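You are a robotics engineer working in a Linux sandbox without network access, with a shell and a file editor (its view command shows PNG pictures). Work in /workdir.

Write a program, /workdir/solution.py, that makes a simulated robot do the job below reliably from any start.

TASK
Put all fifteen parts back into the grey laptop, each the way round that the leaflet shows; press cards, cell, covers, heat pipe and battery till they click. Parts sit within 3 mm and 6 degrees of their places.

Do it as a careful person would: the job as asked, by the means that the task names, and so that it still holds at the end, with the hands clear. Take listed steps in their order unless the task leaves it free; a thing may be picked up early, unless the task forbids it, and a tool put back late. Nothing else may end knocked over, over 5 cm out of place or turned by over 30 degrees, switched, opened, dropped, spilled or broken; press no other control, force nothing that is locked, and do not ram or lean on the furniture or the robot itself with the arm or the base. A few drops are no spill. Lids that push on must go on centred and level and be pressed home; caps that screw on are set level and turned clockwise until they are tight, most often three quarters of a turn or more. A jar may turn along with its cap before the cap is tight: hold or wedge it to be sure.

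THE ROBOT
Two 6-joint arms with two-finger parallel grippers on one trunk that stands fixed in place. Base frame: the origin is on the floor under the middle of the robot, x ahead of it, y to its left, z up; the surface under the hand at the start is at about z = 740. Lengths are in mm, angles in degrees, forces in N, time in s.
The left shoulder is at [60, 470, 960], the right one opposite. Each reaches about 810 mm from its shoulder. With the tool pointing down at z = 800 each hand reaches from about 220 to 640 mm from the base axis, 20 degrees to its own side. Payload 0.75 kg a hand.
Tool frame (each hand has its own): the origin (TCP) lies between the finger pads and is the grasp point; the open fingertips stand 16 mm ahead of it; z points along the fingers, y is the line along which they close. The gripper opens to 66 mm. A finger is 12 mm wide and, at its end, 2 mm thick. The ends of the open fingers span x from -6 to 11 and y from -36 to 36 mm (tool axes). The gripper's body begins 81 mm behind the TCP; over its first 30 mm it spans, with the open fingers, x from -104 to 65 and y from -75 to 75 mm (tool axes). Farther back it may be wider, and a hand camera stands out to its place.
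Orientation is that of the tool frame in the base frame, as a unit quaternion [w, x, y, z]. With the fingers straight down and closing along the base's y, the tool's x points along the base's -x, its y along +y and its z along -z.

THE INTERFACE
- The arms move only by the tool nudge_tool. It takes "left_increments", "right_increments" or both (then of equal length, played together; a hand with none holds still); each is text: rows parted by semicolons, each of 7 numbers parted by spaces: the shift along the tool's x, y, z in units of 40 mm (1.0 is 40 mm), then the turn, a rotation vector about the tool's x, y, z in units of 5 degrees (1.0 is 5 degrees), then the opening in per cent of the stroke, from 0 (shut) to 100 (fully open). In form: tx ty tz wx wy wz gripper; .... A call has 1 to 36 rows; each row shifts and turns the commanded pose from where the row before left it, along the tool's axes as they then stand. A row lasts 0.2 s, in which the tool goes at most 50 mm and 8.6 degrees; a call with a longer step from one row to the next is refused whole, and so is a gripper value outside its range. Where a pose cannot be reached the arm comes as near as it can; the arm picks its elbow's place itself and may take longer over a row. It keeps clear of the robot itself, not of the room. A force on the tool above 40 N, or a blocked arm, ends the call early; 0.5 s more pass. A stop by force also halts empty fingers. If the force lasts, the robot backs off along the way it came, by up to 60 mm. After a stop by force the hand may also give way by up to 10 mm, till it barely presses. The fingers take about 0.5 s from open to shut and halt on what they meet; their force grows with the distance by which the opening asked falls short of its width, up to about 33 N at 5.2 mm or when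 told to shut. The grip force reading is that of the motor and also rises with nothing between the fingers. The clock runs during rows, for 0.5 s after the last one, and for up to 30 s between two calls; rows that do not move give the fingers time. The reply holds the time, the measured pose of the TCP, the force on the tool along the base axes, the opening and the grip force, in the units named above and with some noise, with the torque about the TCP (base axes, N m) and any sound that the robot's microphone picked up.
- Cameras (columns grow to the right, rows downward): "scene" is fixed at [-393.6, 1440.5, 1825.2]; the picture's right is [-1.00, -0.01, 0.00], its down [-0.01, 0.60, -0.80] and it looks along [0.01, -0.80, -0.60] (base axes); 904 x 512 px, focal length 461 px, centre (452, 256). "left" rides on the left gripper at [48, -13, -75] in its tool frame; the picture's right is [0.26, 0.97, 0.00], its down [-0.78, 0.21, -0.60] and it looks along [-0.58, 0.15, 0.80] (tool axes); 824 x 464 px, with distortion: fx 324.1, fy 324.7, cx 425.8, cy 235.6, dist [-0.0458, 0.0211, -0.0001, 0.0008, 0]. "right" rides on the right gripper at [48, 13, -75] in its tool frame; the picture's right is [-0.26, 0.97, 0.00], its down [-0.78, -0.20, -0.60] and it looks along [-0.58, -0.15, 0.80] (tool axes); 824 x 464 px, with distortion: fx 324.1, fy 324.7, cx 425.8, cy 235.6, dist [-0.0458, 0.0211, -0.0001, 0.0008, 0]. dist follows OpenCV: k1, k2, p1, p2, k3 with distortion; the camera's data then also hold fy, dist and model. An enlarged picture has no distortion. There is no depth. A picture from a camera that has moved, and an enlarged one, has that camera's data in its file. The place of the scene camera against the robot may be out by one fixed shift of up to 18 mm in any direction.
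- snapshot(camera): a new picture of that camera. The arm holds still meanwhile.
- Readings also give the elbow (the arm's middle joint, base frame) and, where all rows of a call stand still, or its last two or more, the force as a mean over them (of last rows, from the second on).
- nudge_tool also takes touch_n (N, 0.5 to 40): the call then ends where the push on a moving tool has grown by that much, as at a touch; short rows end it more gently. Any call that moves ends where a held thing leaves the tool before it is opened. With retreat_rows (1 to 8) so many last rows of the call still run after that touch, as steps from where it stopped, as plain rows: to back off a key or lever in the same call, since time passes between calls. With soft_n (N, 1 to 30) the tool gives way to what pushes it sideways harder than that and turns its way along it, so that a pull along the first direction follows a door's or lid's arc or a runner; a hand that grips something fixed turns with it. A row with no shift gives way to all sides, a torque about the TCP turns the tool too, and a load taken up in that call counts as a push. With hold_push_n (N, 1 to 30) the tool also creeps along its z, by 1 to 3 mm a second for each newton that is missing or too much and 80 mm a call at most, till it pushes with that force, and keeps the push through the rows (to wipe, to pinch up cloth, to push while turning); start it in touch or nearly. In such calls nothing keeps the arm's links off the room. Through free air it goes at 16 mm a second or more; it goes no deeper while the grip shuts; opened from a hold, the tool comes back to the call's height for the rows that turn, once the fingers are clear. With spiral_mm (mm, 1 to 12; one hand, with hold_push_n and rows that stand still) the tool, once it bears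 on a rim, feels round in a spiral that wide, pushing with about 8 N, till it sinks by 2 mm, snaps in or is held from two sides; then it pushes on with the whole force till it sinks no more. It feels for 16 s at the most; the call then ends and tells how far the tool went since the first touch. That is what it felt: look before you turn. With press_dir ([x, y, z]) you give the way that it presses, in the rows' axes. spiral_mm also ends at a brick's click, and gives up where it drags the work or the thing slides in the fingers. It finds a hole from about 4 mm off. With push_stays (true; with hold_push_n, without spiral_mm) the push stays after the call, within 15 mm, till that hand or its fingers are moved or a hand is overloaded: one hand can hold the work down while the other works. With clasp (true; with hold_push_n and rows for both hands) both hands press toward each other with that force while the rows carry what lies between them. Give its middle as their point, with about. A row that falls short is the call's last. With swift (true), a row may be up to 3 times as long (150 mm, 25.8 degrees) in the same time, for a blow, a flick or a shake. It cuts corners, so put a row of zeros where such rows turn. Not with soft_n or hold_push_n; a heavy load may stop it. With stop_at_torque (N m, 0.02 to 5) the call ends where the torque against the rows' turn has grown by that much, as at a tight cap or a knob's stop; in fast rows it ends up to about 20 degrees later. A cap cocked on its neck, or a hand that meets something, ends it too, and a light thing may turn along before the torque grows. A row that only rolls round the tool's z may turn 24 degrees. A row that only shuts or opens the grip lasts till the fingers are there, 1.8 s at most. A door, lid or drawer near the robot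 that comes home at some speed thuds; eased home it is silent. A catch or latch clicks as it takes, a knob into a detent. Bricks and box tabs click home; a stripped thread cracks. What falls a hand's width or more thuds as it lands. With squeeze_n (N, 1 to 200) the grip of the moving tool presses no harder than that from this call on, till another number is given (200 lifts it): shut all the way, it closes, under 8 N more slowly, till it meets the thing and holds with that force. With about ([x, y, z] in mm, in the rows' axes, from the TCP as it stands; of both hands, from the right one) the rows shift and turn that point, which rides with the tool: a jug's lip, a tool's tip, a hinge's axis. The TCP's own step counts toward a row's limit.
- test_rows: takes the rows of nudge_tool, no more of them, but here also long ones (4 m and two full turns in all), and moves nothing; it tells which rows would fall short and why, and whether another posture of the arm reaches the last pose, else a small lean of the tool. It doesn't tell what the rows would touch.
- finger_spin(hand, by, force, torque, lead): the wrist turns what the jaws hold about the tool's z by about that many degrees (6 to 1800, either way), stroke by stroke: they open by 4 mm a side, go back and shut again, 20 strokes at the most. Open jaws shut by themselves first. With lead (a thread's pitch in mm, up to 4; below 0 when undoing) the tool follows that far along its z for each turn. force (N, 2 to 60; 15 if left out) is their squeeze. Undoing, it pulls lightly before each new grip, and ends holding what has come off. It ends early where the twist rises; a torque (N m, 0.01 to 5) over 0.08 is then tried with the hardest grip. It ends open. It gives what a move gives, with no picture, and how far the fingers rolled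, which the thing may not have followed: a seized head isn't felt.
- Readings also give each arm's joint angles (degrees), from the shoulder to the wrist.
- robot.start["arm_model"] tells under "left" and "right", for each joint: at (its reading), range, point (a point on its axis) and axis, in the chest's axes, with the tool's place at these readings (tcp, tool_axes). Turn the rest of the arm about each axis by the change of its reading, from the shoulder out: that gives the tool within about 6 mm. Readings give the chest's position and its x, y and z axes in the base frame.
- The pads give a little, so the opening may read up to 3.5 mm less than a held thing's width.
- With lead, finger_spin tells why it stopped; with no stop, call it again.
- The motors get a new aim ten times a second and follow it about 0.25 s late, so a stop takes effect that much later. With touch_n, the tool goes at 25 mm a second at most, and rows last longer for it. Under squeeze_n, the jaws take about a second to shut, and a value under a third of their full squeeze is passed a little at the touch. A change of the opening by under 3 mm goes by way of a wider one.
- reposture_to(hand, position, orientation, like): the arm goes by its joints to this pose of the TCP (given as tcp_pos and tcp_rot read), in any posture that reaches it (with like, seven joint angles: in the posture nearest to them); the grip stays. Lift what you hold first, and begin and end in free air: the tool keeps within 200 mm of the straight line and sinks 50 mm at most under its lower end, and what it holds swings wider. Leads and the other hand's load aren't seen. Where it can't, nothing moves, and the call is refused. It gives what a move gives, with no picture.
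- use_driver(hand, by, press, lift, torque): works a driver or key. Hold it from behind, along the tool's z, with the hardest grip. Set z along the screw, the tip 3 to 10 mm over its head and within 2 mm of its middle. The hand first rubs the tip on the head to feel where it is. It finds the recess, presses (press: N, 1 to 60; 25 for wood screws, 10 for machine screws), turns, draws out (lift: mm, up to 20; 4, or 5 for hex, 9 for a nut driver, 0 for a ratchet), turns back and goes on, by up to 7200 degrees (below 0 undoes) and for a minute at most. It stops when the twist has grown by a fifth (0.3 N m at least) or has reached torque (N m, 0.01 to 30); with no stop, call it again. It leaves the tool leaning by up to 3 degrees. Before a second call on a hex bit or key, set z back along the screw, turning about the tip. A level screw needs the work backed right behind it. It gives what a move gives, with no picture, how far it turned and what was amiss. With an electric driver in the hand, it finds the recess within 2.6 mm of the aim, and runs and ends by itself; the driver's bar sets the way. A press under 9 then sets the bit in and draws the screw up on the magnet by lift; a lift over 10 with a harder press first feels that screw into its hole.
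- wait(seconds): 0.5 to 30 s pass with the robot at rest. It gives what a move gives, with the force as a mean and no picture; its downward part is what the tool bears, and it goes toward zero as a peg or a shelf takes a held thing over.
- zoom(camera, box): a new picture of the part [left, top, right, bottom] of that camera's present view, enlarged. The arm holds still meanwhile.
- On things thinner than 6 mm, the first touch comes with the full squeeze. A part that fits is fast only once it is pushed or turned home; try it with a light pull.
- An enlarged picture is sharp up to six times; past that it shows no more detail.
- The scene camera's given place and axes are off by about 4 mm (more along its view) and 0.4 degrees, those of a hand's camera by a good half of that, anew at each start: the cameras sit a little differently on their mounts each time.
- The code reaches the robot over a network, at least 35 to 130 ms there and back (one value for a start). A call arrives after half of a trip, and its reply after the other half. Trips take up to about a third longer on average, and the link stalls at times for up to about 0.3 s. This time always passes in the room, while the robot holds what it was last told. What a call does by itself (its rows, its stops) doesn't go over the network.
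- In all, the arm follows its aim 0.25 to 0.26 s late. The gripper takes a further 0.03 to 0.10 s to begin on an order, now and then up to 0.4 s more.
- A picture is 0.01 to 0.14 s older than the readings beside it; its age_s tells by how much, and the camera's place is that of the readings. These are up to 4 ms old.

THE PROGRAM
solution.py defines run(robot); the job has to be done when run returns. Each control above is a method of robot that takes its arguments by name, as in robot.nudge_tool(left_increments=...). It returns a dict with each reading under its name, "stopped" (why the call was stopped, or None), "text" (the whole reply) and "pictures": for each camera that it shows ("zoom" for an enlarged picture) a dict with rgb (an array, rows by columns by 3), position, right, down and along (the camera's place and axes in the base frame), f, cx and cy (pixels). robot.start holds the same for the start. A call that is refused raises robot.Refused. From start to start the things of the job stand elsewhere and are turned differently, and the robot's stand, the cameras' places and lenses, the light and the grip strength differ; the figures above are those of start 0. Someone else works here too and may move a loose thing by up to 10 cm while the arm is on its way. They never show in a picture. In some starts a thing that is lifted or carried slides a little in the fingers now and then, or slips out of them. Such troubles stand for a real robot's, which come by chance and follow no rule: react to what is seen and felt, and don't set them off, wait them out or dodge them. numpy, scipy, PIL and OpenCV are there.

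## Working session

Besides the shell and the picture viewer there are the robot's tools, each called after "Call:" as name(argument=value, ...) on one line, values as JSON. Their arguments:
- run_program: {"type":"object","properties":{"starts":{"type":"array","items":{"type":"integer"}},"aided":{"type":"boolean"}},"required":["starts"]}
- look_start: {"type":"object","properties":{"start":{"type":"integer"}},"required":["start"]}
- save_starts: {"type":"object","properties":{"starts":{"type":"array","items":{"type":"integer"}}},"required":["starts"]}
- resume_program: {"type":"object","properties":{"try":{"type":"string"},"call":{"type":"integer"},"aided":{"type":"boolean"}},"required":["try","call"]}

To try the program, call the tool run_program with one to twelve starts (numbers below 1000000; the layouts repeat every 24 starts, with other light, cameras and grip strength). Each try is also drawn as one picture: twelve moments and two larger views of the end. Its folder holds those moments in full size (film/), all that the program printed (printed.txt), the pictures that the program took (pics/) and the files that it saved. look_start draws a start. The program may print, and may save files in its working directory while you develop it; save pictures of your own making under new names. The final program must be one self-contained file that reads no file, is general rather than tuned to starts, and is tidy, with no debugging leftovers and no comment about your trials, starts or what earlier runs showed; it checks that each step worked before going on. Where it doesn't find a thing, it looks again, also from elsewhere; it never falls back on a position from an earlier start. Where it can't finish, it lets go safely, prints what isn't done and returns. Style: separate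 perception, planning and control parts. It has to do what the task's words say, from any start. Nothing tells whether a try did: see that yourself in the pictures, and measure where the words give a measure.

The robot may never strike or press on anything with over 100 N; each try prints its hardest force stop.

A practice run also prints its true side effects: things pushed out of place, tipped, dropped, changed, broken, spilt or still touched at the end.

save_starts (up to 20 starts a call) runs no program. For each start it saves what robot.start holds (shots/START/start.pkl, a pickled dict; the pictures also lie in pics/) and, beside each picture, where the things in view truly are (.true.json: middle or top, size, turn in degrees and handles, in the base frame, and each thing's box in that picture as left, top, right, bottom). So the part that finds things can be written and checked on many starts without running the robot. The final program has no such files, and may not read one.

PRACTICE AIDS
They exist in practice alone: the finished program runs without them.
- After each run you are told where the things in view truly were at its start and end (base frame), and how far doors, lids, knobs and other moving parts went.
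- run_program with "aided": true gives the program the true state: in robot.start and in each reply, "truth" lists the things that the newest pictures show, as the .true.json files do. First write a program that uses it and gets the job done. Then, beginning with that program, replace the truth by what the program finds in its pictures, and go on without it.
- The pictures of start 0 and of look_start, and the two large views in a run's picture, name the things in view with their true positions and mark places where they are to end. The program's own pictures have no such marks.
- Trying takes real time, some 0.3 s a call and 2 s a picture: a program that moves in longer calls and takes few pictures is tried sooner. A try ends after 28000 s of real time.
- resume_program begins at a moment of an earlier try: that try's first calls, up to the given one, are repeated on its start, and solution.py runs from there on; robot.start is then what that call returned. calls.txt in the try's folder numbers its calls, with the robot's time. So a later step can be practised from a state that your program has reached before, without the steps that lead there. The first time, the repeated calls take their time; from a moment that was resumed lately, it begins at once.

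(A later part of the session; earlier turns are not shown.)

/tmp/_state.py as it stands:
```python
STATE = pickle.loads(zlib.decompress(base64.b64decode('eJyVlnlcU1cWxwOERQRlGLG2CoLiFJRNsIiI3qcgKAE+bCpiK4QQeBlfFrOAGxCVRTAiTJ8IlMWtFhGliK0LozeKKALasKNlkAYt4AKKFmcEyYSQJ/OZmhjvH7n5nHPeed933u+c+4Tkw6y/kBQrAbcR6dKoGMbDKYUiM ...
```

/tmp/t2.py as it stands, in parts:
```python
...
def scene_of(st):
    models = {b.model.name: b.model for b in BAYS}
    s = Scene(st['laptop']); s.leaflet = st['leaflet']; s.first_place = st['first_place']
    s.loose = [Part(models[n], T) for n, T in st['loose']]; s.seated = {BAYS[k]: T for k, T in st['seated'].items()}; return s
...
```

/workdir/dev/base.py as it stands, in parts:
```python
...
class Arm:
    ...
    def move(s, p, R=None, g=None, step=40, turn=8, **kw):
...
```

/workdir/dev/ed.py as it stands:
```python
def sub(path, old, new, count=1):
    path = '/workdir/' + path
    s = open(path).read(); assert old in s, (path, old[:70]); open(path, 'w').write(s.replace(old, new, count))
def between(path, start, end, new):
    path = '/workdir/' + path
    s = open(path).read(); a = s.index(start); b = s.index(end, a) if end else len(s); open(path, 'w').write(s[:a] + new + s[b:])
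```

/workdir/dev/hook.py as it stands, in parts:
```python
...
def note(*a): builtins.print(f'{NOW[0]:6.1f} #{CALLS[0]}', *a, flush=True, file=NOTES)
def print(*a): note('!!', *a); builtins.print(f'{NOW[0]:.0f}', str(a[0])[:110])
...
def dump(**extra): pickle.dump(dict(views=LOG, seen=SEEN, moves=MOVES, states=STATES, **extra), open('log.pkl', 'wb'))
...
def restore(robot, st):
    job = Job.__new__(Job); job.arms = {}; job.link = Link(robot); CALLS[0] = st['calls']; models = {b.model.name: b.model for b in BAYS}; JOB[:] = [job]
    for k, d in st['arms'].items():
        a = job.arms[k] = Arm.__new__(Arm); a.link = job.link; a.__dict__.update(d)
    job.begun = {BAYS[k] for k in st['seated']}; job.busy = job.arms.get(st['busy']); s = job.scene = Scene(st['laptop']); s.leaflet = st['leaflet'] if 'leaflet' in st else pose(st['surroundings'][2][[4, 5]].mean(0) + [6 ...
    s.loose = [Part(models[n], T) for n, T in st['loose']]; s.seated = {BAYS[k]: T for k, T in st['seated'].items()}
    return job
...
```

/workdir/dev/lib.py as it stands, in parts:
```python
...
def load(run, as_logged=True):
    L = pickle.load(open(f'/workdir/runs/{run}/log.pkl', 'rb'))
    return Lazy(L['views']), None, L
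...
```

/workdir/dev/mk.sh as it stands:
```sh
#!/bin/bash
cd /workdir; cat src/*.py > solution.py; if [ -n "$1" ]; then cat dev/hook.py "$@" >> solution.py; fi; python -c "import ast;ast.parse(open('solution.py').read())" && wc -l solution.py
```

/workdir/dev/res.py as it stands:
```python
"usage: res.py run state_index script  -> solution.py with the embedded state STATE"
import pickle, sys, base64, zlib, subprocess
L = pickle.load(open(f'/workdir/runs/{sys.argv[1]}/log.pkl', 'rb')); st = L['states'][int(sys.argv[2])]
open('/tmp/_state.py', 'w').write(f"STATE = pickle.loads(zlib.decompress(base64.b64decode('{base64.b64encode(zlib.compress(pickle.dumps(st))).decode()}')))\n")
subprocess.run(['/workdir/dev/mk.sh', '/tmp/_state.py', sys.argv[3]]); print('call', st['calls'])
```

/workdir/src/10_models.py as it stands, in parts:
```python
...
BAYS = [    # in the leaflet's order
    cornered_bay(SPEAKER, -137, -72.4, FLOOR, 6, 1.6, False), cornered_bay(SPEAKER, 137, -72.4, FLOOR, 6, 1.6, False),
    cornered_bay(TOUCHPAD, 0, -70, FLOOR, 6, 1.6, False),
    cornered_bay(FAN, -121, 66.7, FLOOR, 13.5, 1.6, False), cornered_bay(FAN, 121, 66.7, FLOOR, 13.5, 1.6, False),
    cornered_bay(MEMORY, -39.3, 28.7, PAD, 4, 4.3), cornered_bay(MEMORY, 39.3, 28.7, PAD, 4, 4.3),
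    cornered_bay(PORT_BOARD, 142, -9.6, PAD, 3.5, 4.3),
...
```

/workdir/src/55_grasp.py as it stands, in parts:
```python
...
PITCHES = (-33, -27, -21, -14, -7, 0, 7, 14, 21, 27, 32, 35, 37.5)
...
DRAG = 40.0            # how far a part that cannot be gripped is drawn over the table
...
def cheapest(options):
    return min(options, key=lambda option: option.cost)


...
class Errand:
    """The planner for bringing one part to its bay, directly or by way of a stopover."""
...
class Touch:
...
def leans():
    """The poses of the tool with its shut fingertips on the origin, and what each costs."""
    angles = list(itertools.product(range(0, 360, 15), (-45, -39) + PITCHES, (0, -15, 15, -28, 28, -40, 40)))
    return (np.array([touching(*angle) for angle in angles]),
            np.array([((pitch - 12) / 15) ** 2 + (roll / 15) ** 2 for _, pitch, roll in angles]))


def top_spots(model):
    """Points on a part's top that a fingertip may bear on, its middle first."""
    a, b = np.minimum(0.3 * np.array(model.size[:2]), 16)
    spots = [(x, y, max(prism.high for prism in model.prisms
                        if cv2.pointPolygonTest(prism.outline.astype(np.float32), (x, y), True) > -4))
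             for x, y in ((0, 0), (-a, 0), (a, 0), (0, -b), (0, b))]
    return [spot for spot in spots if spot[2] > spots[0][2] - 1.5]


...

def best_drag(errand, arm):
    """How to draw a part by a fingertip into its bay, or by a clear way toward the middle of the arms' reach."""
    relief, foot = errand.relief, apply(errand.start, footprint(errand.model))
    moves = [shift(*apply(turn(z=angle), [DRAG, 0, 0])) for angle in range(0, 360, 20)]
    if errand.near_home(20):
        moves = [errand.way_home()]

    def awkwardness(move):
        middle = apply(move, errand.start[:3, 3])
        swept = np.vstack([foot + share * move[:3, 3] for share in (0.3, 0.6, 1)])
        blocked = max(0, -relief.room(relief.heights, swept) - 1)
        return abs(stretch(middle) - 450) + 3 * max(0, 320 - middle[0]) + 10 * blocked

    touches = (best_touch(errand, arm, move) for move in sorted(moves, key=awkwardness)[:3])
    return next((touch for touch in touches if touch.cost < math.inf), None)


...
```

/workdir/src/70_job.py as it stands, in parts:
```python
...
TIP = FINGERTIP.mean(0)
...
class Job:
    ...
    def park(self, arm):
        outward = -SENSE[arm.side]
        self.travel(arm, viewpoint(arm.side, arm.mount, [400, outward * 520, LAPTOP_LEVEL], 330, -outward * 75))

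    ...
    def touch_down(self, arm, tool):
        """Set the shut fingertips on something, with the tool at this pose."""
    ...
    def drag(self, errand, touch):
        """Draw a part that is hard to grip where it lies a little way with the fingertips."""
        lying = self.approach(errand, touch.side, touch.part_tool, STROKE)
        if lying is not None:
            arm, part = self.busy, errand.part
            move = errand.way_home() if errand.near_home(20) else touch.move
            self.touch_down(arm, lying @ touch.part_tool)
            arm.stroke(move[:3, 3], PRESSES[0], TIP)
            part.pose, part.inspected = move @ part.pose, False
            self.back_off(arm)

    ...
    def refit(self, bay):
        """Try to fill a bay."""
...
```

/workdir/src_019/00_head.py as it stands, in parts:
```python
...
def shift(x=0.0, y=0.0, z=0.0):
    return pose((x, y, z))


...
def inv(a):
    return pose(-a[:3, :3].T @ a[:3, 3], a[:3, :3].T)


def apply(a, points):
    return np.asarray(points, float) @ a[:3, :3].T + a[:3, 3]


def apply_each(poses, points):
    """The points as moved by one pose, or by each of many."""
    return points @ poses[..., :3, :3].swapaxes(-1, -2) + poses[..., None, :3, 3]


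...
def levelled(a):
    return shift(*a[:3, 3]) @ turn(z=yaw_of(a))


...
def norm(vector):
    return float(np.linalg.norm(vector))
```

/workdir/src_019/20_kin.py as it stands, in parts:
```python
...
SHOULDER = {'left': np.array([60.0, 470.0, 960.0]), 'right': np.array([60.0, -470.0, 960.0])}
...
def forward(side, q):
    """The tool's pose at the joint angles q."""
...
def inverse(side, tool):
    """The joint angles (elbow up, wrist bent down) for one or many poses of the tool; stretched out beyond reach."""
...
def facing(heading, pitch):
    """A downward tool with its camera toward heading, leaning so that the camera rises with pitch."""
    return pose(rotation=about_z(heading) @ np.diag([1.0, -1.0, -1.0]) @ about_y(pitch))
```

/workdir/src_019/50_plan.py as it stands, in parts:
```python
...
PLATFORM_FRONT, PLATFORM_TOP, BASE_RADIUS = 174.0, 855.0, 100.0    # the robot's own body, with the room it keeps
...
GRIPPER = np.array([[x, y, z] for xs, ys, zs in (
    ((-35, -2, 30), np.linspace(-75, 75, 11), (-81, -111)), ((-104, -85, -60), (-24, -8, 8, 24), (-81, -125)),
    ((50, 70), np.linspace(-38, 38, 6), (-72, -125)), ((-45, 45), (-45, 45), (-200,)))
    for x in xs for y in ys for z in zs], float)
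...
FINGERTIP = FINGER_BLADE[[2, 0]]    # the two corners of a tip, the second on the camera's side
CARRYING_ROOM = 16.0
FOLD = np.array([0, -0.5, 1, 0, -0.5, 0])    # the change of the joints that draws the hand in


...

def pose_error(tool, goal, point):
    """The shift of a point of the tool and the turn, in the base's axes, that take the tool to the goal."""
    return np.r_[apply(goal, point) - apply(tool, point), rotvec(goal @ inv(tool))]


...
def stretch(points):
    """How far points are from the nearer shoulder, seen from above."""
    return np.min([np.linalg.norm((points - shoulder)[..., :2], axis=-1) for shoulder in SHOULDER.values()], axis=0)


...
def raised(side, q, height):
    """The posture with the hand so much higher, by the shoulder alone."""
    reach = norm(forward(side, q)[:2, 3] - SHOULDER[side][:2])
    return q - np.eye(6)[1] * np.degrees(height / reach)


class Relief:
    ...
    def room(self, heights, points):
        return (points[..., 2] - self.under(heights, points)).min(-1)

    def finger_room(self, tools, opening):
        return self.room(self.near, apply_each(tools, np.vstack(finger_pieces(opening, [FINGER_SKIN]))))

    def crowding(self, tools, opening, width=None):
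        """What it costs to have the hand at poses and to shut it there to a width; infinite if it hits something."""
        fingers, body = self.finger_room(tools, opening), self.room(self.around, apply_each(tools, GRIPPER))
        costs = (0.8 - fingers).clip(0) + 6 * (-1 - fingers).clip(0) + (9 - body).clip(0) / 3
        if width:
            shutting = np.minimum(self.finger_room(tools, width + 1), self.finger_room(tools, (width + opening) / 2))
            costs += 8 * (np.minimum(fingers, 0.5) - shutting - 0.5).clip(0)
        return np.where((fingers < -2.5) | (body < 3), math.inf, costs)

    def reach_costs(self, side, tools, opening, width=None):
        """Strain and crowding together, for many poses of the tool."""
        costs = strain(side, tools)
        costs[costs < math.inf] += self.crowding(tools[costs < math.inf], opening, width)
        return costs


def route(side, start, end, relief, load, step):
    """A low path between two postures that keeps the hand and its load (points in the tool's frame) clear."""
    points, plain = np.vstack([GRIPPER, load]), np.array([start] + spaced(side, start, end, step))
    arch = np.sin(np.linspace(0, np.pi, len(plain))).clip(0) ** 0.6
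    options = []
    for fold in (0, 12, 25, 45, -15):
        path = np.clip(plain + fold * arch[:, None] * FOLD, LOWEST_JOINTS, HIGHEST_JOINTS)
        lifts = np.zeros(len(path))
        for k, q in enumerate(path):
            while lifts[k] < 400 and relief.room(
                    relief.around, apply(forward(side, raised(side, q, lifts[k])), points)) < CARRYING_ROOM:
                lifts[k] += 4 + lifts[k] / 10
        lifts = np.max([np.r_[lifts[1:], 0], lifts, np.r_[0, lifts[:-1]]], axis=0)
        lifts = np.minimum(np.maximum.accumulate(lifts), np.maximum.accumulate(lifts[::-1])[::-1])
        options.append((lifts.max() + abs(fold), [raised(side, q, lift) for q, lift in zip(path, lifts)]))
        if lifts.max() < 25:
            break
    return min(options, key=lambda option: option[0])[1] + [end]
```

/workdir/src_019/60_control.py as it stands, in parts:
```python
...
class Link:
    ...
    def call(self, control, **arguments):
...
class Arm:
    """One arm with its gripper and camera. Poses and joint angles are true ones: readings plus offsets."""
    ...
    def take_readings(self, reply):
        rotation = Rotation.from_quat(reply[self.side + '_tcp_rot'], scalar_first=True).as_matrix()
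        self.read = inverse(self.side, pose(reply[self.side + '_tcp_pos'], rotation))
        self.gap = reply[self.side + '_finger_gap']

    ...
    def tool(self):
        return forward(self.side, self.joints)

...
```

```bash
cd /workdir && export OMP_NUM_THREADS=1 && cp -r src src_021 && python - <<'E'
exec(open('/workdir/dev/ed.py').read())
sub('src/50_plan.py','''CARRYING_ROOM = 16.0
''','''CARRYING_ROOM = 16.0
OVERSHOOT = 12.0    # how much higher a long move is aimed, since it may end too low
''')
sub('src/50_plan.py','''def pose_error(tool, goal, point):''','''def body_room(points):
    """How far a set of points stays from the robot's own body."""
    platform = np.maximum(points[..., 0] - PLATFORM_FRONT, points[..., 2] - PLATFORM_TOP)
    return np.minimum(platform, stretch(points) - BASE_RADIUS).min(-1)


def pose_error(tool, goal, point):''')
sub('src/50_plan.py','''        fingers, body = self.finger_room(tools, opening), self.room(self.around, apply_each(tools, GRIPPER))
        costs = (0.8 - fingers).clip(0) + 6 * (-1 - fingers).clip(0) + (9 - body).clip(0) / 3
''','''        gripper = apply_each(tools, GRIPPER)
        fingers, body = self.finger_room(tools, opening), self.room(self.around, gripper)
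        costs = (0.8 - fingers).clip(0) + 6 * (-1 - fingers).clip(0) + (9 - body).clip(0) / 3
        costs += (16 - body_room(gripper)).clip(0) / 3
''')
sub('src/50_plan.py','''    return min(options, key=lambda option: option[0])[1] + [end]''','''    return [raised(side, q, OVERSHOOT) for q in min(options, key=lambda option: option[0])[1] + [end]]''')
E
cat > /tmp/t10.py <<'E'
exec(open('/workdir/dev/lib.py').read())
src=open('/tmp/t2.py').read(); print(src[:900])
E
python /tmp/t10.py; cat dev/pl.py | head -40
```

```text
exec(open('/workdir/dev/lib.py').read())
def scene_of(st):
    models = {b.model.name: b.model for b in BAYS}
    s = Scene(st['laptop']); s.leaflet = st['leaflet']; s.first_place = st['first_place']
    s.loose = [Part(models[n], T) for n, T in st['loose']]; s.seated = {BAYS[k]: T for k, T in st['seated'].items()}; return s
if __name__ == '__main__':
    L = pickle.load(open('/workdir/runs/020_start76/log.pkl', 'rb'))
    s = scene_of(L['states'][8]); p = [p for p in s.loose if p.model is PORT_BOARD][0]; print(p.pose[:3, 3], yaw_of(p.pose), s.level[:3, 3])
    E = Errand(s, p, BAYS[7])
    picks = [pick for side in SHOULDER for hold in E.model.holds for spin in spins_for(E.model, hold) for pick in E.picks(side, hold, spin)]
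    for k in sorted(picks, key=lambda k: k.cost)[:12]:
        T = E.start @ k.part_tool
        print(k.side, round(k.cost, 1), k.grasp.hold.width, k.spin, apply(k.
"pl.py layouts...: the planner alone, from the true places"
exec(open('/workdir/dev/lib.py').read())
from multiprocessing import Pool
cv2.setNumThreads(1)
laps=pickle.load(open('/workdir/dev/laps.pkl','rb'))
LEAF={0:(30,178),16:(81,229),4:(-90,232),18:(-35,185),2:(-85,215),13:(25,220),14:(45,175),22:(-10,220),23:(-25,225),3:(20,230),5:(-15,180),6:(40,205),8:(85,190),1:(65,168),11:(70,230),20:(40,180)}
def pitch_of(T): return np.degrees(np.arcsin(T[2,0]))
class A: side='left'; tool=shift(400,300,900)@facing(180,0)
def scene_for(s):
    L=shift(round((laps[s][0,3]-497)/50)*50+497,round((laps[s][1,3]-30)/50)*50+30,LAPTOP_LEVEL)@turn(z=-90)
    sc=Scene(L); sc.leaflet=L@shift(*LEAF.get(s,(0,200)),-11); sc.loose=[Part(m,T) for m,T,t in true_parts(s)]; return sc
def plan(sc, p, b):
    L=sc.level; w=(b.model.name.split()[-1][:4] if 'heat' in b.model.name else b.model.name[:4])+' '
    for leg in range(6):
        E=Errand(sc,p,b); k=E.best_pick([])
        t=best_drag(E,A) if E.badly_placed(k,14+3*leg) else None
        if k.side is None or t:
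            if t is None: return w.upper()+'XX'+('' if E.finishes else 'bay')+str(p.pose[:2,3].astype(int))
            w+=f'DRAG{t.side[0]}{p.pose[:2,3].astype(int)}'; p.pose=t.move@p.pose; continue
        put=E.best_put(k.side,k.grasp.part_tool(),k.grasp.hold.width)
        w+=f'{k.side[0]}{pitch_of(k.grasp.part_tool()):.0f}'+(f'w{k.grasp.hold.width}' if k.grasp.hold is not p.model.holds[0] else '')+(f's{k.spin}' if k.spin and p.model.period else '')+(f'/T{tilt_of(put.standing):.0f}' if tilt_of(put.standing)>1 else '')+(f'({k.cost:.0f})' if k.cost>8 else '')
        p.pose=L@put.lying
        if put.final:
            t=best_touch(Errand(sc,p,b),A) if b.clicks else None
            return w+(f' P{t.cost:.0f}' if t and t.cost>10 else '')
        w+='>%.0f,%.0f,%.0f>'%(*put.lying[:2,3],yaw_of(put.lying))
    return w.upper()+'LOOP'
def work(s):
    sc=scene_for(s); line=[]; t0=time.time(); h=best_haul(sc); head=f'{s} {sc.level[:2,3].astype(int)}'
    if h and not os.environ.get('NOHAUL'): head+=f' haul {h.side[0]} {h.move[:2,3]} at {apply(h.part_tool,TIP).round()} pitch {pitch_of(h.part_tool):.0f} cost {h.cost:.1f}'; sc.laptop=h.move@sc.laptop
    for b in BAYS:
        ps=[p for p in sc.loose if p.model is b.model]
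        if not ps: line.append(b.model.name[:4]+' ?'); continue
        side=np.sign(-b.seat[0,3]); p=max(ps,key=lambda p:side*p.pose[1,3])
        line.append(plan(sc,p,b)); sc.loose.remove(p); sc.seated[b]=b.seat
    return head+'\n   '+' | '.join(w for w in line if len(w)>8)+' %.0fs'%(time.time()-t0)
if __name__=='__main__':
    with Pool(2) as pool:
        for r in pool.imap(work,map(int,sys.argv[1:])): print(r,flush=True)
```

```bash
cd /workdir && export OMP_NUM_THREADS=1 && cat > /tmp/s1.py <<'E'
FORCE = 11
def stroke(self, move, force, point):
    start = self.tool
    try:
      for _ in range(3):
        left = (move - pose_error(start, self.tool, point)[:3]) * [1, 1, 0]
        if norm(left) < 0.7 + norm(move)/8: break
        axes = forward(self.side, self.read)[:3,:3].T
        n = 2 + int(norm(left)/4)
        row = ' '.join(f'{v:.5f}' for v in (*(axes @ left / n / 40), 0,0,0,0))
        reply = self.link.call('nudge_tool', **{self.side+'_increments': ';'.join(['0 0 0 0 0 0 0']*4+[row]*n)}, hold_push_n=FORCE, press_dir=(axes @ [0,0,-1]).tolist())
        self.take_readings(reply)
        note('PUSH', pose_error(start, self.tool, point), reply[self.side+'_ft_force'], reply['stopped'], [(a, b) for a, b in reply.items() if not a.startswith(('left', 'right', 'pictures', 'text', 'chest', 'truth')) or 'reach' in a])
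    finally:
        self.aim, self.halted = self.read + self.sag, True
Arm.stroke = stroke
def run(robot):
    job = restore(robot, STATE)
    try: job.refit(BAYS[14]); job.park(job.busy)
    except Exception: traceback.print_exc(file=sys.stdout)
    dump()
E
python dev/res.py 021_start94 15 /tmp/s1.py; (python dev/pl.py $(seq 0 23) > /tmp/pl_new4.txt 2>&1 &)
```

```text
2093 solution.py
call 527
```

Call:
resume_program(try="021_start94", call=527, aided=true)

```text
start 94: the program ran to its end; ended at 942 s after 73 calls; force stops 0; side effects: none; picture: runs/022_start94/film.png
truly, at the start (base frame, mm): laptop touchpad middle [365.0, 360.0, 754.0], turned -90.0 degrees; laptop speaker middle [590.0, 272.0, 745.0], turned 1.0 degrees; laptop speaker middle [482.0, -484.0, 748.0], turned 133.0 degrees; cooling fan middle [365.0, 240.0, 749.0], turned -86.0 degrees; green memory module middle [357.0, -304.0, 754.0], turned -85.0 degrees; green memory module middle [363.0, -408.0, 754.0], turned -89.0 degrees; black drive card middle [445.0, 363.0, 754.0], turned -88.0 degrees; white wireless card middle [512.0, 225.0, 754.0], turned -90.0 degrees; clock cell middle [512.0, 290.0, 754.0], turned -90.0 degrees; copper heat pipe middle [256.0, -58.0, 754.0], turned -88.0 degrees; blue heat spreader middle [445.0, 250.0, 754.0], turned -92.0 degrees; perforated shield middle [253.0, -438.0, 749.0], turned 64.0 degrees; slim battery middle [230.0, 296.0, 748.0], turned -96.0 degrees; grey laptop middle [448.0, -20.0, 750.0], turned -90.0 degrees; pipe rest middle [262.0, -58.0, 747.0], turned -88.0 degrees; wide parts board middle [400.0, 305.0, 746.0], turned -90.0 degrees
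truly, at the end (base frame, mm): laptop touchpad middle [375.0, -20.0, 751.0], turned -90.0 degrees; laptop speaker middle [373.0, 116.0, 754.0], turned 90.0 degrees; laptop speaker middle [375.0, -155.0, 758.0], turned 91.0 degrees; cooling fan middle [509.0, 100.0, 755.0], turned -91.0 degrees; cooling fan middle [511.0, -140.0, 753.0], turned -90.0 degrees; black drive card middle [429.0, 84.0, 757.0], turned -90.0 degrees; white wireless card middle [429.0, -66.0, 755.0], turned -92.0 degrees; clock cell middle [429.0, -6.0, 755.0], turned 61.0 degrees; red port board middle [435.0, -161.0, 758.0], turned -90.0 degrees; copper heat pipe middle [527.0, -22.0, 757.0], turned -90.0 degrees; blue heat spreader middle [429.0, 88.0, 761.0], turned -90.0 degrees; perforated shield middle [473.0, -20.0, 755.0], turned -90.0 degrees; slim battery middle [375.0, -20.0, 759.0], turned -90.0 degrees; narrow parts board middle [392.0, -354.0, 746.0], turned -87.0 degrees; folded blue t-shirt middle [425.0, 793.0, 769.0], turned -89.0 degrees; wide parts board middle [401.0, 305.0, 746.0], turned -90.0 degrees
848 battery: the battery is no longer where it was
```

```bash
cd /workdir; cut -c1-330 runs/022_start94/notes.txt | head -50; ls runs/022_start94; grep -n "== bay\|LIES\|landed" runs/021_start94/notes.txt | cut -c1-120 | head -50
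```

```text
   0.0 #527 == bay 14 battery state 0
 827.7 #530     sight 0 0.88 545 [ 0.18  0.13 -1.66] [3.62 1.01 0.44] at [232.3 297.7 744.1] tilt 3.8
 827.7 #530     sight 0 0.54 563 [ 0.13  0.4  -0.96] [-2.19 -0.24  0.49] at [232.2 298.  744.8] tilt 2.2
 832.7 #533     creep 1 [-1.5 -0.5 -2.  -0.1  0.1 -0.1] -> [ 0.9 -0.7  1.3 -0.3 -0.5 -0.5] 1.3
 837.8 #535 PUSH [34.4   1.65  0.34  0.45  0.98 -0.05] [-11.8, 4.5, 15.7] None [('stopped', None), ('time_s', 837.8)]
 839.8 #536 PUSH [42.16  1.6  -3.29  0.44  0.75  0.05] [-7.8, 4.0, 5.1] None [('stopped', None), ('time_s', 839.8)]
 842.3 #538 PICK battery [272. 298. 746.] left cost 0.2 pitch 21 spin 0 width 56 at [3. 0. 5.]
 847.8 #540     sight 1 0.60 588 [-31.46   1.19   2.56] [ 0.24  1.39 -2.35] at [240.8 298.9 748.7] tilt 1.4
 847.8 #540     sight 1 0.60 584 [-31.81   3.59  -8.02] [-7.67 -2.93 -2.81] at [240.4 301.3 738.1] tilt 8.2
 847.8 #540 !! battery: the battery is no longer where it was
 850.9 #542   discover [2] 1 [('battery', 236, 296, -98)] missing []
 855.2 #544     sight 3 0.72 520 [0.71 2.27 0.6 ] [ 1.26  1.   -0.16] at [237.1 298.5 740.6] tilt 1.6
 855.2 #544     sight 3 0.56 580 [ 3.52 -5.15 -7.18] [ 2.87 -0.8  -0.59] at [239.9 291.1 732.8] tilt 3.0
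 860.2 #547     creep 1 [ 1.9  0.2 -1.1 -0.1 -0.2 -0.3] -> [ 0.2  0.4 -0.4 -0.   0.3 -0.3] 0.5
 865.3 #549 PUSH [23.42  2.24  0.52  0.97  2.78 -0.59] [-18.7, 4.0, 18.5] None [('stopped', None), ('time_s', 865.3)]
 868.1 #550 PUSH [45.11  2.86 -8.27  1.33  2.18 -0.25] [-13.5, 6.1, 12.5] None [('stopped', None), ('time_s', 868.1)]
 870.1 #551 PUSH [45.21  2.86 -8.37  1.33  2.18 -0.25] [3.5, 7.1, 18.9] None [('stopped', None), ('time_s', 870.1)]
 872.6 #553 PICK battery [277. 299. 743.] left cost 0.2 pitch 21 spin 0 width 56 at [3. 0. 5.]
 875.9 #555     sight 4 0.77 572 [-36.43   0.76   2.38] [7.64 1.18 0.09] at [240.7 299.3 745. ] tilt 7.7
 875.9 #555     sight 4 0.45 616 [-31.35  23.56  -2.64] [-8.37 -2.39 -0.31] at [245.8 322.1 740. ] tilt 8.7
 879.9 #557     sight 5 0.92 504 [ 0.44 -0.05 -1.71] [ 6.76  0.99 -0.12] at [241.2 299.2 745.3] tilt 6.8
 879.9 #557     sight 5 0.60 566 [ 0.73 -4.36  3.27] [-7.46 -1.3  -0.24] at [241.5 294.9 750.2] tilt 7.6
 883.6 #559     creep 0 [-0.4  0.8  0.  -0.  -0.   0. ] -> [-0.4  0.8  0.  -0.  -0.   0. ] 0.9
 888.7 #561 PUSH [33.77  0.72  0.59  0.34  1.1  -0.44] [-11.9, 2.4, 8.0] None [('stopped', None), ('time_s', 888.7)]
 890.7 #562 PUSH [37.58  0.24  0.12  0.3   1.45 -0.59] [-17.5, 7.3, 17.1] None [('stopped', None), ('time_s', 890.7)]
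 893.2 #564 PICK battery [281. 299. 747.] left cost 0.1 pitch 21 spin 0 width 56 at [3. 0. 5.]
 897.0 #566     sight 6 0.94 581 [-25.52  -0.09  -3.15] [0.05 0.83 1.7 ] at [255.6 299.1 744.1] tilt 0.8
 897.0 #566     sight 6 0.68 564 [-22.39  -4.97   4.72] [-0.28 -0.04  1.94] at [258.8 294.3 752. ] tilt 0.3
 897.0 #566 PICK battery [256. 299. 746.] left cost 2.6 pitch 32 spin 0 width 56 at [4. 0. 6.]
 899.4 #568     sight 7 0.94 623 [ 0.53  0.41 -1.19] [0.55 0.58 0.22] at [256.2 299.5 744.9] tilt 0.8
 899.4 #568     sight 7 0.69 634 [ 1.54 -2.87  3.16] [-0.52 -0.85  0.26] at [257.2 296.3 749.3] tilt 1.0
 901.4 #570     sight 8 0.83 445 [0.01 0.28 0.5 ] [ 0.37  0.22 -0.09] at [256.2 299.8 745.4] tilt 1.2
 901.4 #570     creep 0 [ 0.1 -0.8  2.2  0.2 -0.5  0.1] -> [ 0.1 -0.8  2.2  0.2 -0.5  0.1] 1.0
 902.9 #572     sight 9 0.82 406 [ 0.02 -0.12  0.3 ] [0.2  0.13 0.06] at [256.2 299.7 745.7] tilt 1.5
 905.3 #574     creep 2 [-1.7 -0.7 -1.3 -0.1  0.  -0.5] -> [ 0.2  1.  -0.2 -0.6 -0.  -0.1] 1.2
 908.4 #577     inhand 10 0.99 368 [-0.23  0.   -0.12] [ 0.24 -0.16 -0.1 ] at [261.7 299.5 771.2] tilt 2.5
 908.4 #577   held gap 55.4 tip in part [[0.6, 0.2, 3.4], [9.2, 0.3, 8.6]] turn [0.2 0.8 0.2]
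 912.5 #579     inhand 11 0.93 379 [-0.08  0.24 -2.02] [-0.14 -0.18  0.19] at [372.9 -15.3 769.4] tilt 0.9
 912.5 #579     laptop 11 0.79 570 [ 1.76  2.71 -0.33] [0.38 0.21 0.  ] z 751.0
 912.5 #579   land at [  0.  -70.    2.6] 0 standoff -4.3
 914.1 #581     inhand 12 0.96 380 [0.21 0.03 0.11] [ 0.44 -0.13 -0.18] at [384.  -19.9 762.8] tilt 1.3
 914.1 #581     laptop 12 0.81 680 [ 0.37 -0.03 -0.75] [1.01 0.08 0.  ] z 750.2
 914.1 #581     off [ 3.46  3.29 11.16] [ 0.12 -0.77 -0.28]
 919.6 #586     creep 5 [-2.1  2.2 -3.8  0.4 -0.2  0.3] -> [-0.4  0.1 -0.2  0.2 -0.4  0.3] 0.6
 920.9 #588     inhand 13 0.99 381 [-0.23  0.   -0.62] [-0.61  1.14  0.1 ] at [380.6 -16.5 755.7] tilt 1.1
 920.9 #588     laptop 13 0.83 478 [-0.41  0.05  1.17] [ 0.53  0.54 -0.  ] z 751.4
 920.9 #588     off [-0.17  0.16  2.33] [-0.45  0.51 -0.27]
 920.9 #588   landed [-0.17  0.16  2.33] [-0.45  0.51 -0.27] 
 924.9 #591     sight 14 0.88 597 [-0.87  0.01  1.1 ] [-0.02 -0.11  0.26] at [379.6 -16.6 754.5] tilt 0.7
 924.9 #591     laptop 14 0.81 1487 [-0.48 -0.06 -0.21] [0.11 0.54 0.  ] z 751.2
calls.txt
film
film.png
log.pkl
notes.txt
pics
printed.txt
solution.py
27: 177.6 #75 == bay 0 speaker state 1
50: 228.2 #113   landed [-0.37 -0.07 -0.12] [ 0.74 -0.89 -0.24] 
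53: 232.1 #116   LIES speaker [-0.46  0.18 -0.59] [0.32 0.46 0.1 ] 
55: 232.1 #116 == bay 1 speaker state 2
74: 272.6 #138   landed [ 0.47 -0.19  0.41] [-0.93 -0.43  0.38] 
77: 276.8 #141   LIES speaker [ 0.47 -0.08  0.28] [ 0.3  -0.35  0.31] 
79: 276.8 #141 == bay 2 touchpad state 3
99: 313.6 #166   landed [-0.24  0.19  3.37] [-1.09 -1.25 -0.07] 
102: 317.8 #169   LIES touchpad [-0.03 -0.01  0.1 ] [ 0.54  0.68 -0.21] 
104: 317.8 #169 == bay 3 fan state 4
126: 341.4 #191   landed [-0.82 -1.01  2.78] [-0.49  0.76 -0.27] 
129: 345.3 #194   LIES fan [0.29 0.28 0.48] [-0.    0.62 -0.27] 
131: 345.3 #194 == bay 4 fan state 5
160: 410.5 #223   landed [ 0.49 -0.16  2.33] [-0.61 -0.31  0.21] 
163: 414.8 #226   LIES fan [0.27 0.03 0.83] [0.24 0.01 0.24] 
165: 414.8 #226 == bay 5 memory module state 6
183: 434.3 #241   landed [ 0.27 -0.29 -0.  ] [0.18 0.53 0.17] latched
187: 438.2 #244   LIES memory module [ 0.06 -0.29  0.38] [-0.5  -0.01  0.1 ] 
193: 451.0 #254   LIES memory module [-0.05  0.22  0.34] [-0.52  0.2  -0.07] latched
195: 451.0 #254 == bay 6 memory module state 7
213: 485.8 #281   landed [ 0.23 -0.04  0.64] [ 0.15  0.69 -0.06] latched
217: 489.2 #284   LIES memory module [ 0.17 -0.08  0.11] [-0.23  0.07 -0.13] 
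223: 500.4 #293   LIES memory module [-0.26 -0.09  0.09] [-0.27  0.06  0.  ] latched
225: 500.4 #293 == bay 7 port board state 8
245: 521.2 #309   landed [-0.14  0.22  2.4 ] [-0.22 -0.27  0.08] 
248: 524.8 #312   LIES port board [ 0.42 -0.04  2.92] [ 0.03 -0.12  0.63] 
255: 538.1 #323   LIES port board [ 0.09 -0.15 -1.14] [ 0.35 -0.18 -0.23] latched
257: 538.1 #323 == bay 8 wireless card state 9
277: 567.2 #340   landed [0.44 0.27 1.33] [ 0.05  0.23 -0.04] 
280: 571.5 #343   LIES wireless card [-0.21  0.29  2.4 ] [ 0.23 -0.25 -1.38] 
287: 582.2 #351   LIES wireless card [ 0.44 -0.16 -1.29] [ 0.19 -0.36  0.63] latched
289: 582.2 #351 == bay 9 clock cell state 10
306: 609.3 #368   landed [0.26 0.09 0.81] [ 0.03 -0.27  0.07] latched
310: 612.9 #371   LIES clock cell [0.75 0.12 2.93] [-0.06 -0.01  0.02] 
317: 625.3 #381   LIES clock cell [-0.2   0.01 -0.7 ] [-0.15 -0.05  0.06] latched
319: 625.3 #381 == bay 10 drive card state 11
339: 648.4 #402   landed [0.58 1.07 1.31] [-0.01  0.11  0.01] 
342: 652.6 #405   LIES drive card [ 0.47 -0.15  1.81] [ 0.15  0.12 -0.19] 
349: 662.7 #413   LIES drive card [-0.66  0.15 -1.71] [ 0.55  0.1  -0.17] latched
351: 662.7 #413 == bay 11 shield state 12
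370: 704.5 #439   landed [-0.01 -0.12  2.49] [ 0.87  1.34 -0.02] 
373: 708.9 #442   LIES shield [-0.12 -0.22  2.09] [ 0.36 -0.03  0.06] 
379: 719.2 #450   LIES shield [ 0.15  0.27 -1.02] [-0.65  0.13 -0.07] latched
381: 719.2 #450 == bay 12 heat spreader state 13
398: 742.5 #466   landed [ 0.28 -0.   -0.47] [-0.96  0.44  0.11] latched
401: 746.4 #469   LIES heat spreader [0.05 0.12 0.31] [ 0.18  0.09 -0.13] latched
405: 749.1 #471   LIES fan [-0.07 -0.11  1.43] [-0.18 -0.08 -0.16] latched
408: 757.7 #474   LIES fan [-0.04 -0.16  1.22] [-0.45 -0.45  0.03] latched
409: 757.7 #474 == bay 13 heat pipe state 14
434: 801.5 #513   landed [ 0.99 -0.25  1.64] [-0.64  1.24 -0.36] 
```

View /workdir/runs/022_start94/film.png

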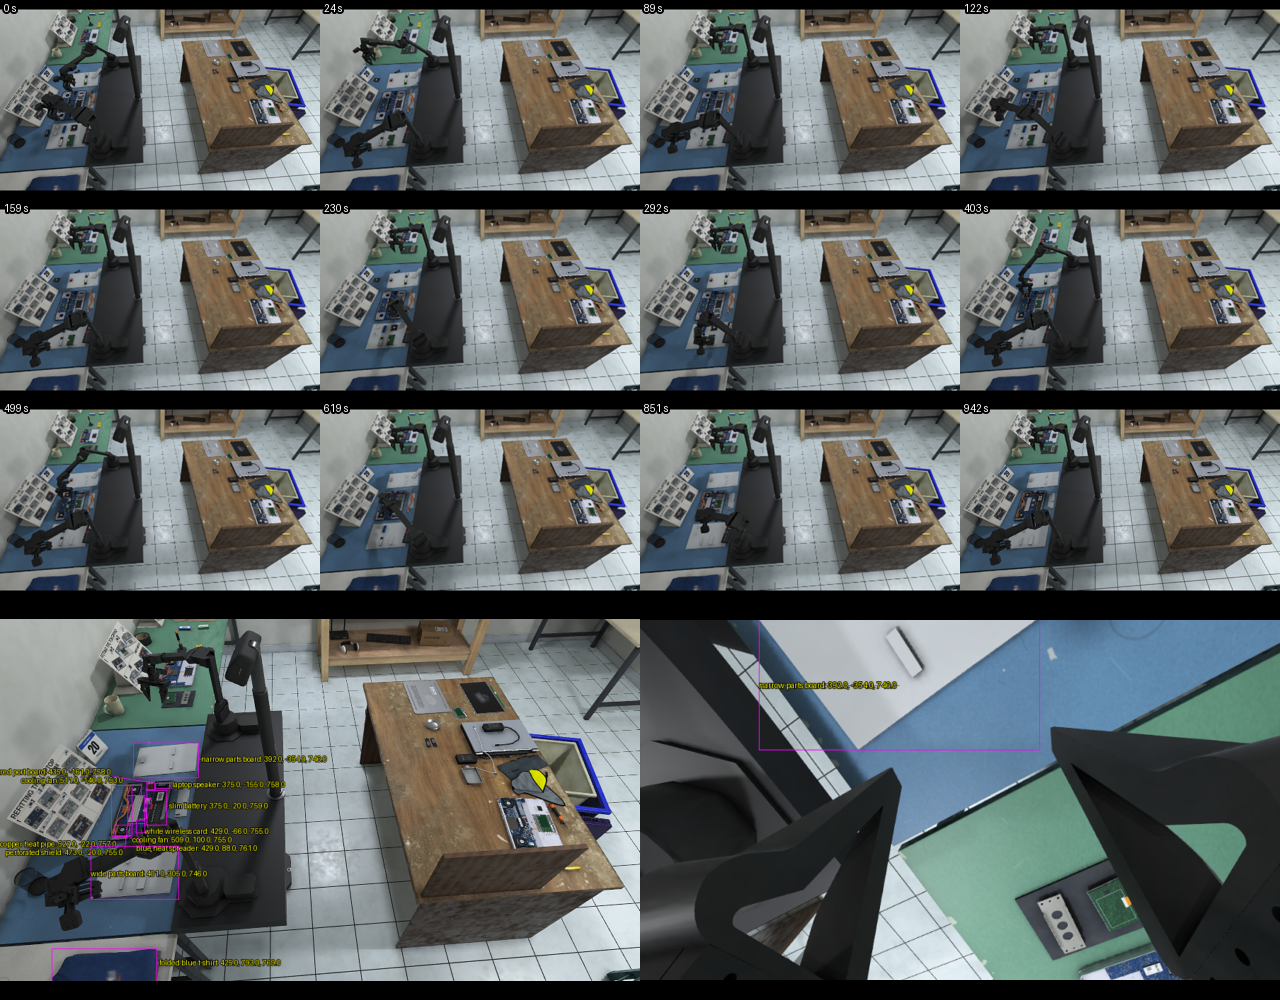

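```bash
cd /workdir && export OMP_NUM_THREADS=1 && diff <(sed 's/ [0-9]*s$//' /tmp/pl_new3.txt) <(sed 's/ [0-9]*s$//' /tmp/pl_new4.txt) | cut -c1-260 | head -60; cat > /tmp/t11.py <<'E'
__name__='x'; exec(open('/tmp/t2.py').read())
L=pickle.load(open('/workdir/runs/021_start94/log.pkl','rb')); s=scene_of(L['states'][15]); p=s.loose[0]; E=Errand(s,p,BAYS[14])
poses,lc=leans(); angles=list(itertools.product(range(0, 360, 15), (-45, -39) + PITCHES, (0, -15, 15, -28, 28, -40, 40)))
for spot in ((0,0,8.8),(0,-31,1),(0,31,1),(40,-31,1),(-40,-31,1)):
    tools=shift(*apply(E.start,spot))@poses; move=shift(40)
    c=lc+np.maximum(*(E.relief.reach_costs('left',shift(z=1)@t,0) for t in (tools,move@tools)))
    print(spot,apply(E.start,spot).round())
    for k in c.argsort()[:3]: print('   ',angles[k],round(c[k],1),'room',body_room(apply(tools[k],GRIPPER)).round(),inverse('left',tools[k]).round())
E
python /tmp/t11.py
```

```text
16c16
<    memo r35/T5
---
>    memo r35/T5 | shie r32>40,5,-15>l14
22c22
<    spea l35w62 | fan l14w54 | fan r14/T5 | memo r14(11)>80,-70,0>l27 | pipe l32w10/T5
---
>    spea l35w62 | fan l14w54 | fan r-7w54/T10 | memo r14(11)>80,-70,0>l27 | pipe l32w10/T5
34c34
<    spea r27w62 | fan l27w54/T15(12) | pipe r38w10
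---
>    spea r35w62 | fan l27w54/T15(12) | pipe r38w10
(0, 0, 8.8) [232. 298. 755.]
    (195, 21, 0) 0.4 room 16.0 [ 32.  19. 134.  22.  44.  28.]
    (165, 21, 0) 0.4 room 16.0 [ 38.  22. 129.  11.  49.  15.]
    (180, 21, 0) 0.4 room 25.0 [ 35.  21. 131.  16.  47.  22.]
(0, -31, 1) [201. 301. 747.]
    (180, 35, 0) 2.4 room 19.0 [ 33.  28. 129.  22.  56.  15.]
    (180, 32, 0) 2.6 room 14.0 [ 34.  26. 130.  21.  53.  16.]
    (180, 37.5, 0) 2.9 room 24.0 [ 32.  29. 127.  22.  59.  14.]
(0, 31, 1) [263. 294. 747.]
    (120, 14, 0) 0.0 room 22.0 [ 44.  22. 128.  -6.  44. -12.]
    (225, 14, 0) 0.0 room 30.0 [ 30.  18. 137.  26.  32.  51.]
    (240, 14, 0) 0.0 room 22.0 [ 29.  17. 140.  32.  27.  61.]
(40, -31, 1) [197. 261. 747.]
    (180, 35, 0) 2.7 room 15.0 [ 39.  29. 124.  25.  58.  19.]
    (180, 37.5, 0) 2.9 room 20.0 [ 38.  31. 123.  26.  60.  18.]
    (180, 32, 0) 4.0 room 9.0 [ 40.  28. 126.  25.  55.  20.]
(-40, -31, 1) [206. 341. 747.]
    (180, 32, 0) 1.8 room 18.0 [ 27.  24. 134.  17.  52.  12.]
    (180, 35, 0) 2.4 room 23.0 [ 26.  26. 132.  18.  55.  11.]
    (165, 32, 15) 2.8 room 18.0 [ 21.  25. 135.  23.  53.  -9.]
```

```bash
cd /workdir && export OMP_NUM_THREADS=1 && python - <<'E'
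exec(open('/workdir/dev/ed.py').read())
sub('src/50_plan.py','(16 - body_room(gripper)).clip(0) / 3','(16 - body_room(gripper)).clip(0) / 4')
between('src/55_grasp.py','def top_spots(model):','def best_drag','''def touch_spots(model, way):
    """Where a fingertip may bear on a part, as (cost, point): on its top, or behind it to push a thick one far."""
    half = np.array(model.size[:2]) / 2
    a, b = np.minimum(0.6 * half, 16)
    tops = [(x, y, max(prism.high for prism in model.prisms
                       if cv2.pointPolygonTest(prism.outline.astype(np.float32), (x, y), True) > -4))
            for x, y in ((0, 0), (-a, 0), (a, 0), (0, -b), (0, b))]
    spots = [(3 * (top is not tops[0]), top) for top in tops if top[2] > tops[0][2] - 1.5]
    if tops[0][2] > 7 and norm(way) > DRAG / 2:
        spots.append((-5, (*-way / np.abs(way / (half + 6)).max(), 2)))
    return spots


def best_touch(errand, arm, move=np.eye(4)):
    """How to bear on a part with shut fingertips, if possible with the arm that is there."""
    poses, lean_costs = leans()
    spots, options = touch_spots(errand.model, (move[:3, 3] @ errand.start[:3, :3])[:2]), []
    for side, (cost, spot) in itertools.product(SHOULDER, spots):
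        tools = shift(*apply(errand.start, spot)) @ poses
        turns = np.degrees(np.arccos(np.clip((tools[:, :3, :3] * arm.tool[:3, :3]).sum((1, 2)) / 2 - 0.5, -1, 1)))
        costs = cost + lean_costs + (turns / 60 if side == arm.side else 4) + np.maximum(*(
            errand.relief.reach_costs(side, shift(z=1) @ poses, 0) for poses in (tools, move @ tools)))
        options.append(Touch(costs.min(), side, inv(errand.start) @ tools[costs.argmin()], move))
    return cheapest(options)


''')
sub('src/70_job.py','''            self.touch_down(arm, lying @ touch.part_tool)
            arm.stroke''','''            self.touch_down(arm, levelled(lying) @ touch.part_tool)
            arm.stroke''')
E
cat > /tmp/s2.py <<'E'
def run(robot):
    job = restore(robot, STATE)
    try: job.refit(BAYS[14]); job.park(job.busy)
    except Exception: traceback.print_exc(file=sys.stdout)
    dump()
E
cat >> /tmp/t11.py <<'E'
class A: side='left'; tool=shift(400,300,900)@facing(90,0)
t=best_drag(E,A); print(t.cost,t.move[:3,3],apply(t.part_tool,TIP),inverse('left',E.start@t.part_tool))
E
python /tmp/t11.py | tail -1; python dev/res.py 021_start94 15 /tmp/s2.py
```

```text
-1.0034575489019977 [40.  0.  0.] [  4.08 -38.07   4.87] [ 33.5   27.37 128.82  22.4   56.19  15.55]
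2081 solution.py
call 527
```

Call:
resume_program(try="021_start94", call=527, aided=true)

```text
start 94: the program ran to its end; ended at 889 s after 45 calls; force stops 0; side effects: none; picture: runs/023_start94/film.png
truly, at the start (base frame, mm): laptop touchpad middle [365.0, 360.0, 754.0], turned -90.0 degrees; laptop speaker middle [590.0, 272.0, 745.0], turned 1.0 degrees; laptop speaker middle [482.0, -484.0, 748.0], turned 133.0 degrees; cooling fan middle [365.0, 240.0, 749.0], turned -86.0 degrees; green memory module middle [357.0, -304.0, 754.0], turned -85.0 degrees; green memory module middle [363.0, -408.0, 754.0], turned -89.0 degrees; black drive card middle [445.0, 363.0, 754.0], turned -88.0 degrees; white wireless card middle [512.0, 225.0, 754.0], turned -90.0 degrees; clock cell middle [512.0, 290.0, 754.0], turned -90.0 degrees; copper heat pipe middle [256.0, -58.0, 754.0], turned -88.0 degrees; blue heat spreader middle [445.0, 250.0, 754.0], turned -92.0 degrees; perforated shield middle [253.0, -438.0, 749.0], turned 64.0 degrees; slim battery middle [230.0, 296.0, 748.0], turned -96.0 degrees; grey laptop middle [448.0, -20.0, 750.0], turned -90.0 degrees; pipe rest middle [262.0, -58.0, 747.0], turned -88.0 degrees; wide parts board middle [400.0, 305.0, 746.0], turned -90.0 degrees
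truly, at the end (base frame, mm): laptop speaker middle [373.0, 116.0, 754.0], turned 90.0 degrees; laptop speaker middle [375.0, -155.0, 758.0], turned 91.0 degrees; cooling fan middle [509.0, 100.0, 755.0], turned -91.0 degrees; cooling fan middle [511.0, -140.0, 753.0], turned -90.0 degrees; black drive card middle [429.0, 84.0, 757.0], turned -90.0 degrees; white wireless card middle [429.0, -66.0, 755.0], turned -92.0 degrees; red port board middle [435.0, -161.0, 758.0], turned -90.0 degrees; copper heat pipe middle [527.0, -22.0, 757.0], turned -90.0 degrees; blue heat spreader middle [429.0, 88.0, 761.0], turned -90.0 degrees; perforated shield middle [473.0, -20.0, 755.0], turned -90.0 degrees; slim battery middle [375.0, -20.0, 759.0], turned -90.0 degrees; narrow parts board middle [392.0, -354.0, 746.0], turned -87.0 degrees; folded blue t-shirt middle [425.0, 793.0, 769.0], turned -89.0 degrees; wide parts board middle [408.0, 306.0, 746.0], turned -90.0 degrees; folded grey t-shirt middle [421.0, 783.0, 749.0], turned -91.0 degrees; touchpad bracket middle [365.0, -880.0, 756.0], turned -92.0 degrees
```

```bash
cd /workdir; cut -c1-200 runs/023_start94/notes.txt | head -50
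```

```text
   0.0 #527 == bay 14 battery state 0
 829.0 #530     sight 0 0.94 356 [0.5  0.62 0.07] [1.58 0.61 0.46] at [232.6 298.2 745.9] tilt 1.7
 829.0 #530     sight 0 0.52 404 [ 0.06 -2.2   0.63] [-0.26 -0.59  0.54] at [232.1 295.4 746.4] tilt 0.6
 834.9 #534     creep 2 [ 1.6 -2.4 -1.4 -0.1 -0.   0. ] -> [ 1.3 -0.6 -0.5  0.2 -0.3 -0.5] 1.4
 838.9 #536   STROKE left [40.  0.  0.] went [35.28  1.48 -1.71  0.55  0.37 -0.81] [-20.0, 3.4, 18.2]
 840.5 #537 PICK battery [273. 298. 748.] left cost 0.2 pitch 21 spin 0 width 56 at [3. 0. 5.]
 845.8 #539     sight 1 0.95 598 [-3.6   3.7  -3.63] [-0.06  0.94  6.47] at [269.  301.9 744.2] tilt 0.9
 845.8 #539     sight 1 0.60 631 [-2.9   0.45 -1.39] [-0.82 -2.27  6.  ] at [269.7 298.7 746.5] tilt 2.4
 848.0 #541     sight 2 0.99 448 [0.39 0.23 1.46] [ 0.43 -0.39  0.13] at [269.4 302.1 745.7] tilt 0.7
 850.4 #543     creep 2 [ 4.8 -0.7  4.8 -0.9 -1.1  0.8] -> [ 0.1  0.2  2.7  0.2 -0.6 -0.5] 0.7
 851.6 #545     sight 3 0.99 456 [-0.51 -0.06  0.01] [-0.02  0.05  0.01] at [268.9 302.1 745.7] tilt 0.7
 851.6 #545     creep 0 [-0.7 -0.9 -0.4  0.1  0.4  0.5] -> [-0.7 -0.9 -0.4  0.1  0.4  0.5] 1.4
 854.9 #548     inhand 4 1.00 420 [-0.3  -0.06  0.11] [-0.61 -0.08  0.48] at [271.8 302.5 771.6] tilt 0.8
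 854.9 #548   held gap 55.6 tip in part [[-2.8, 0.3, 3.2], [6.5, 0.2, 6.8]] turn [-0.4 -0.1 -0.7]
 859.2 #550     inhand 5 0.91 422 [ 0.16 -0.02 -0.38] [ 0.89  0.23 -0.12] at [377.2 -13.4 774.9] tilt 1.6
 859.2 #550     laptop 5 0.80 1037 [ 1.55  2.05 -0.64] [ 0.54  0.62 -0.  ] z 750.7
 859.2 #550   land at [  0.  -70.    2.6] 0 standoff -2.3
 860.9 #552     inhand 6 0.98 421 [-0.2   0.07  0.31] [-0.89 -0.18  0.1 ] at [381.3 -20.6 760.6] tilt 0.4
 860.9 #552     laptop 6 0.80 749 [ 0.23  0.3  -0.15] [ 0.45  1.04 -0.  ] z 750.5
 860.9 #552     off [3.22 0.72 8.02] [-0.36 -1.47 -0.24]
 868.6 #559     creep 7 [ 0.2  2.1 -0.5  1.1 -0.6  0.3] -> [-0.   0.4 -0.6 -0.  -1.1  0.2] 0.7
 869.8 #561     inhand 7 0.98 420 [-0.02 -0.12 -0.04] [-0.11 -1.01 -0.01] at [380.6 -18.1 756.3] tilt 0.9
 869.8 #561     laptop 7 0.84 644 [-0.29 -0.15  0.9 ] [ 0.37  0.83 -0.  ] z 751.4
 869.8 #561     off [0.72 0.36 2.73] [-1.26 -0.79  0.01]
 869.8 #561   landed [0.72 0.36 2.73] [-1.26 -0.79  0.01] 
 873.4 #564     sight 8 0.91 521 [-0.25 -0.34  0.4 ] [-0.35 -0.08 -0.39] at [380.  -17.7 754. ] tilt 0.7
 873.4 #564     laptop 8 0.78 1689 [-0.39 -0.16 -0.52] [ 0.06  0.29 -0.  ] z 750.9
 873.4 #564   LIES battery [0.57 0.13 0.53] [-0.03  0.46 -0.09] 
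 877.8 #566     creep 0 [ 0.5  0.6 -1.9 -0.1  0.1  0.3] -> [ 0.5  0.6 -1.9 -0.1  0.1  0.3] 1.2
 879.0 #567     heard snap stopped None nudge_tool
 880.0 #568     lean 0 [  2.75 -70.52  14.35] [-11.0, 14.5, 6.1]
 883.3 #571     sight 9 0.88 498 [-0.23 -0.22 -0.87] [ 0.01 -0.33  0.1 ] at [379.8 -17.9 753.1] tilt 0.4
 883.3 #571     laptop 9 0.81 1853 [-0.02 -0.48 -0.26] [0.15 0.22 0.  ] z 750.7
 883.3 #571   LIES battery [-0.27 -0.21 -0.49] [-0.09 -0.26  0.09] latched
 883.3 #571 == done 14
```

```bash
cd /workdir && python dev/lint.py | head; dev/mk.sh /dev/null
```

```text
unused local low strip
unused local high strip
unused local colour strip
unused local out strip
unused local x corner_guides
unused local y corner_guides
unused local half_x corner_guides
unused local half_y corner_guides
unused local length corner_guides
unused local top corner_guides
2075 solution.py
```

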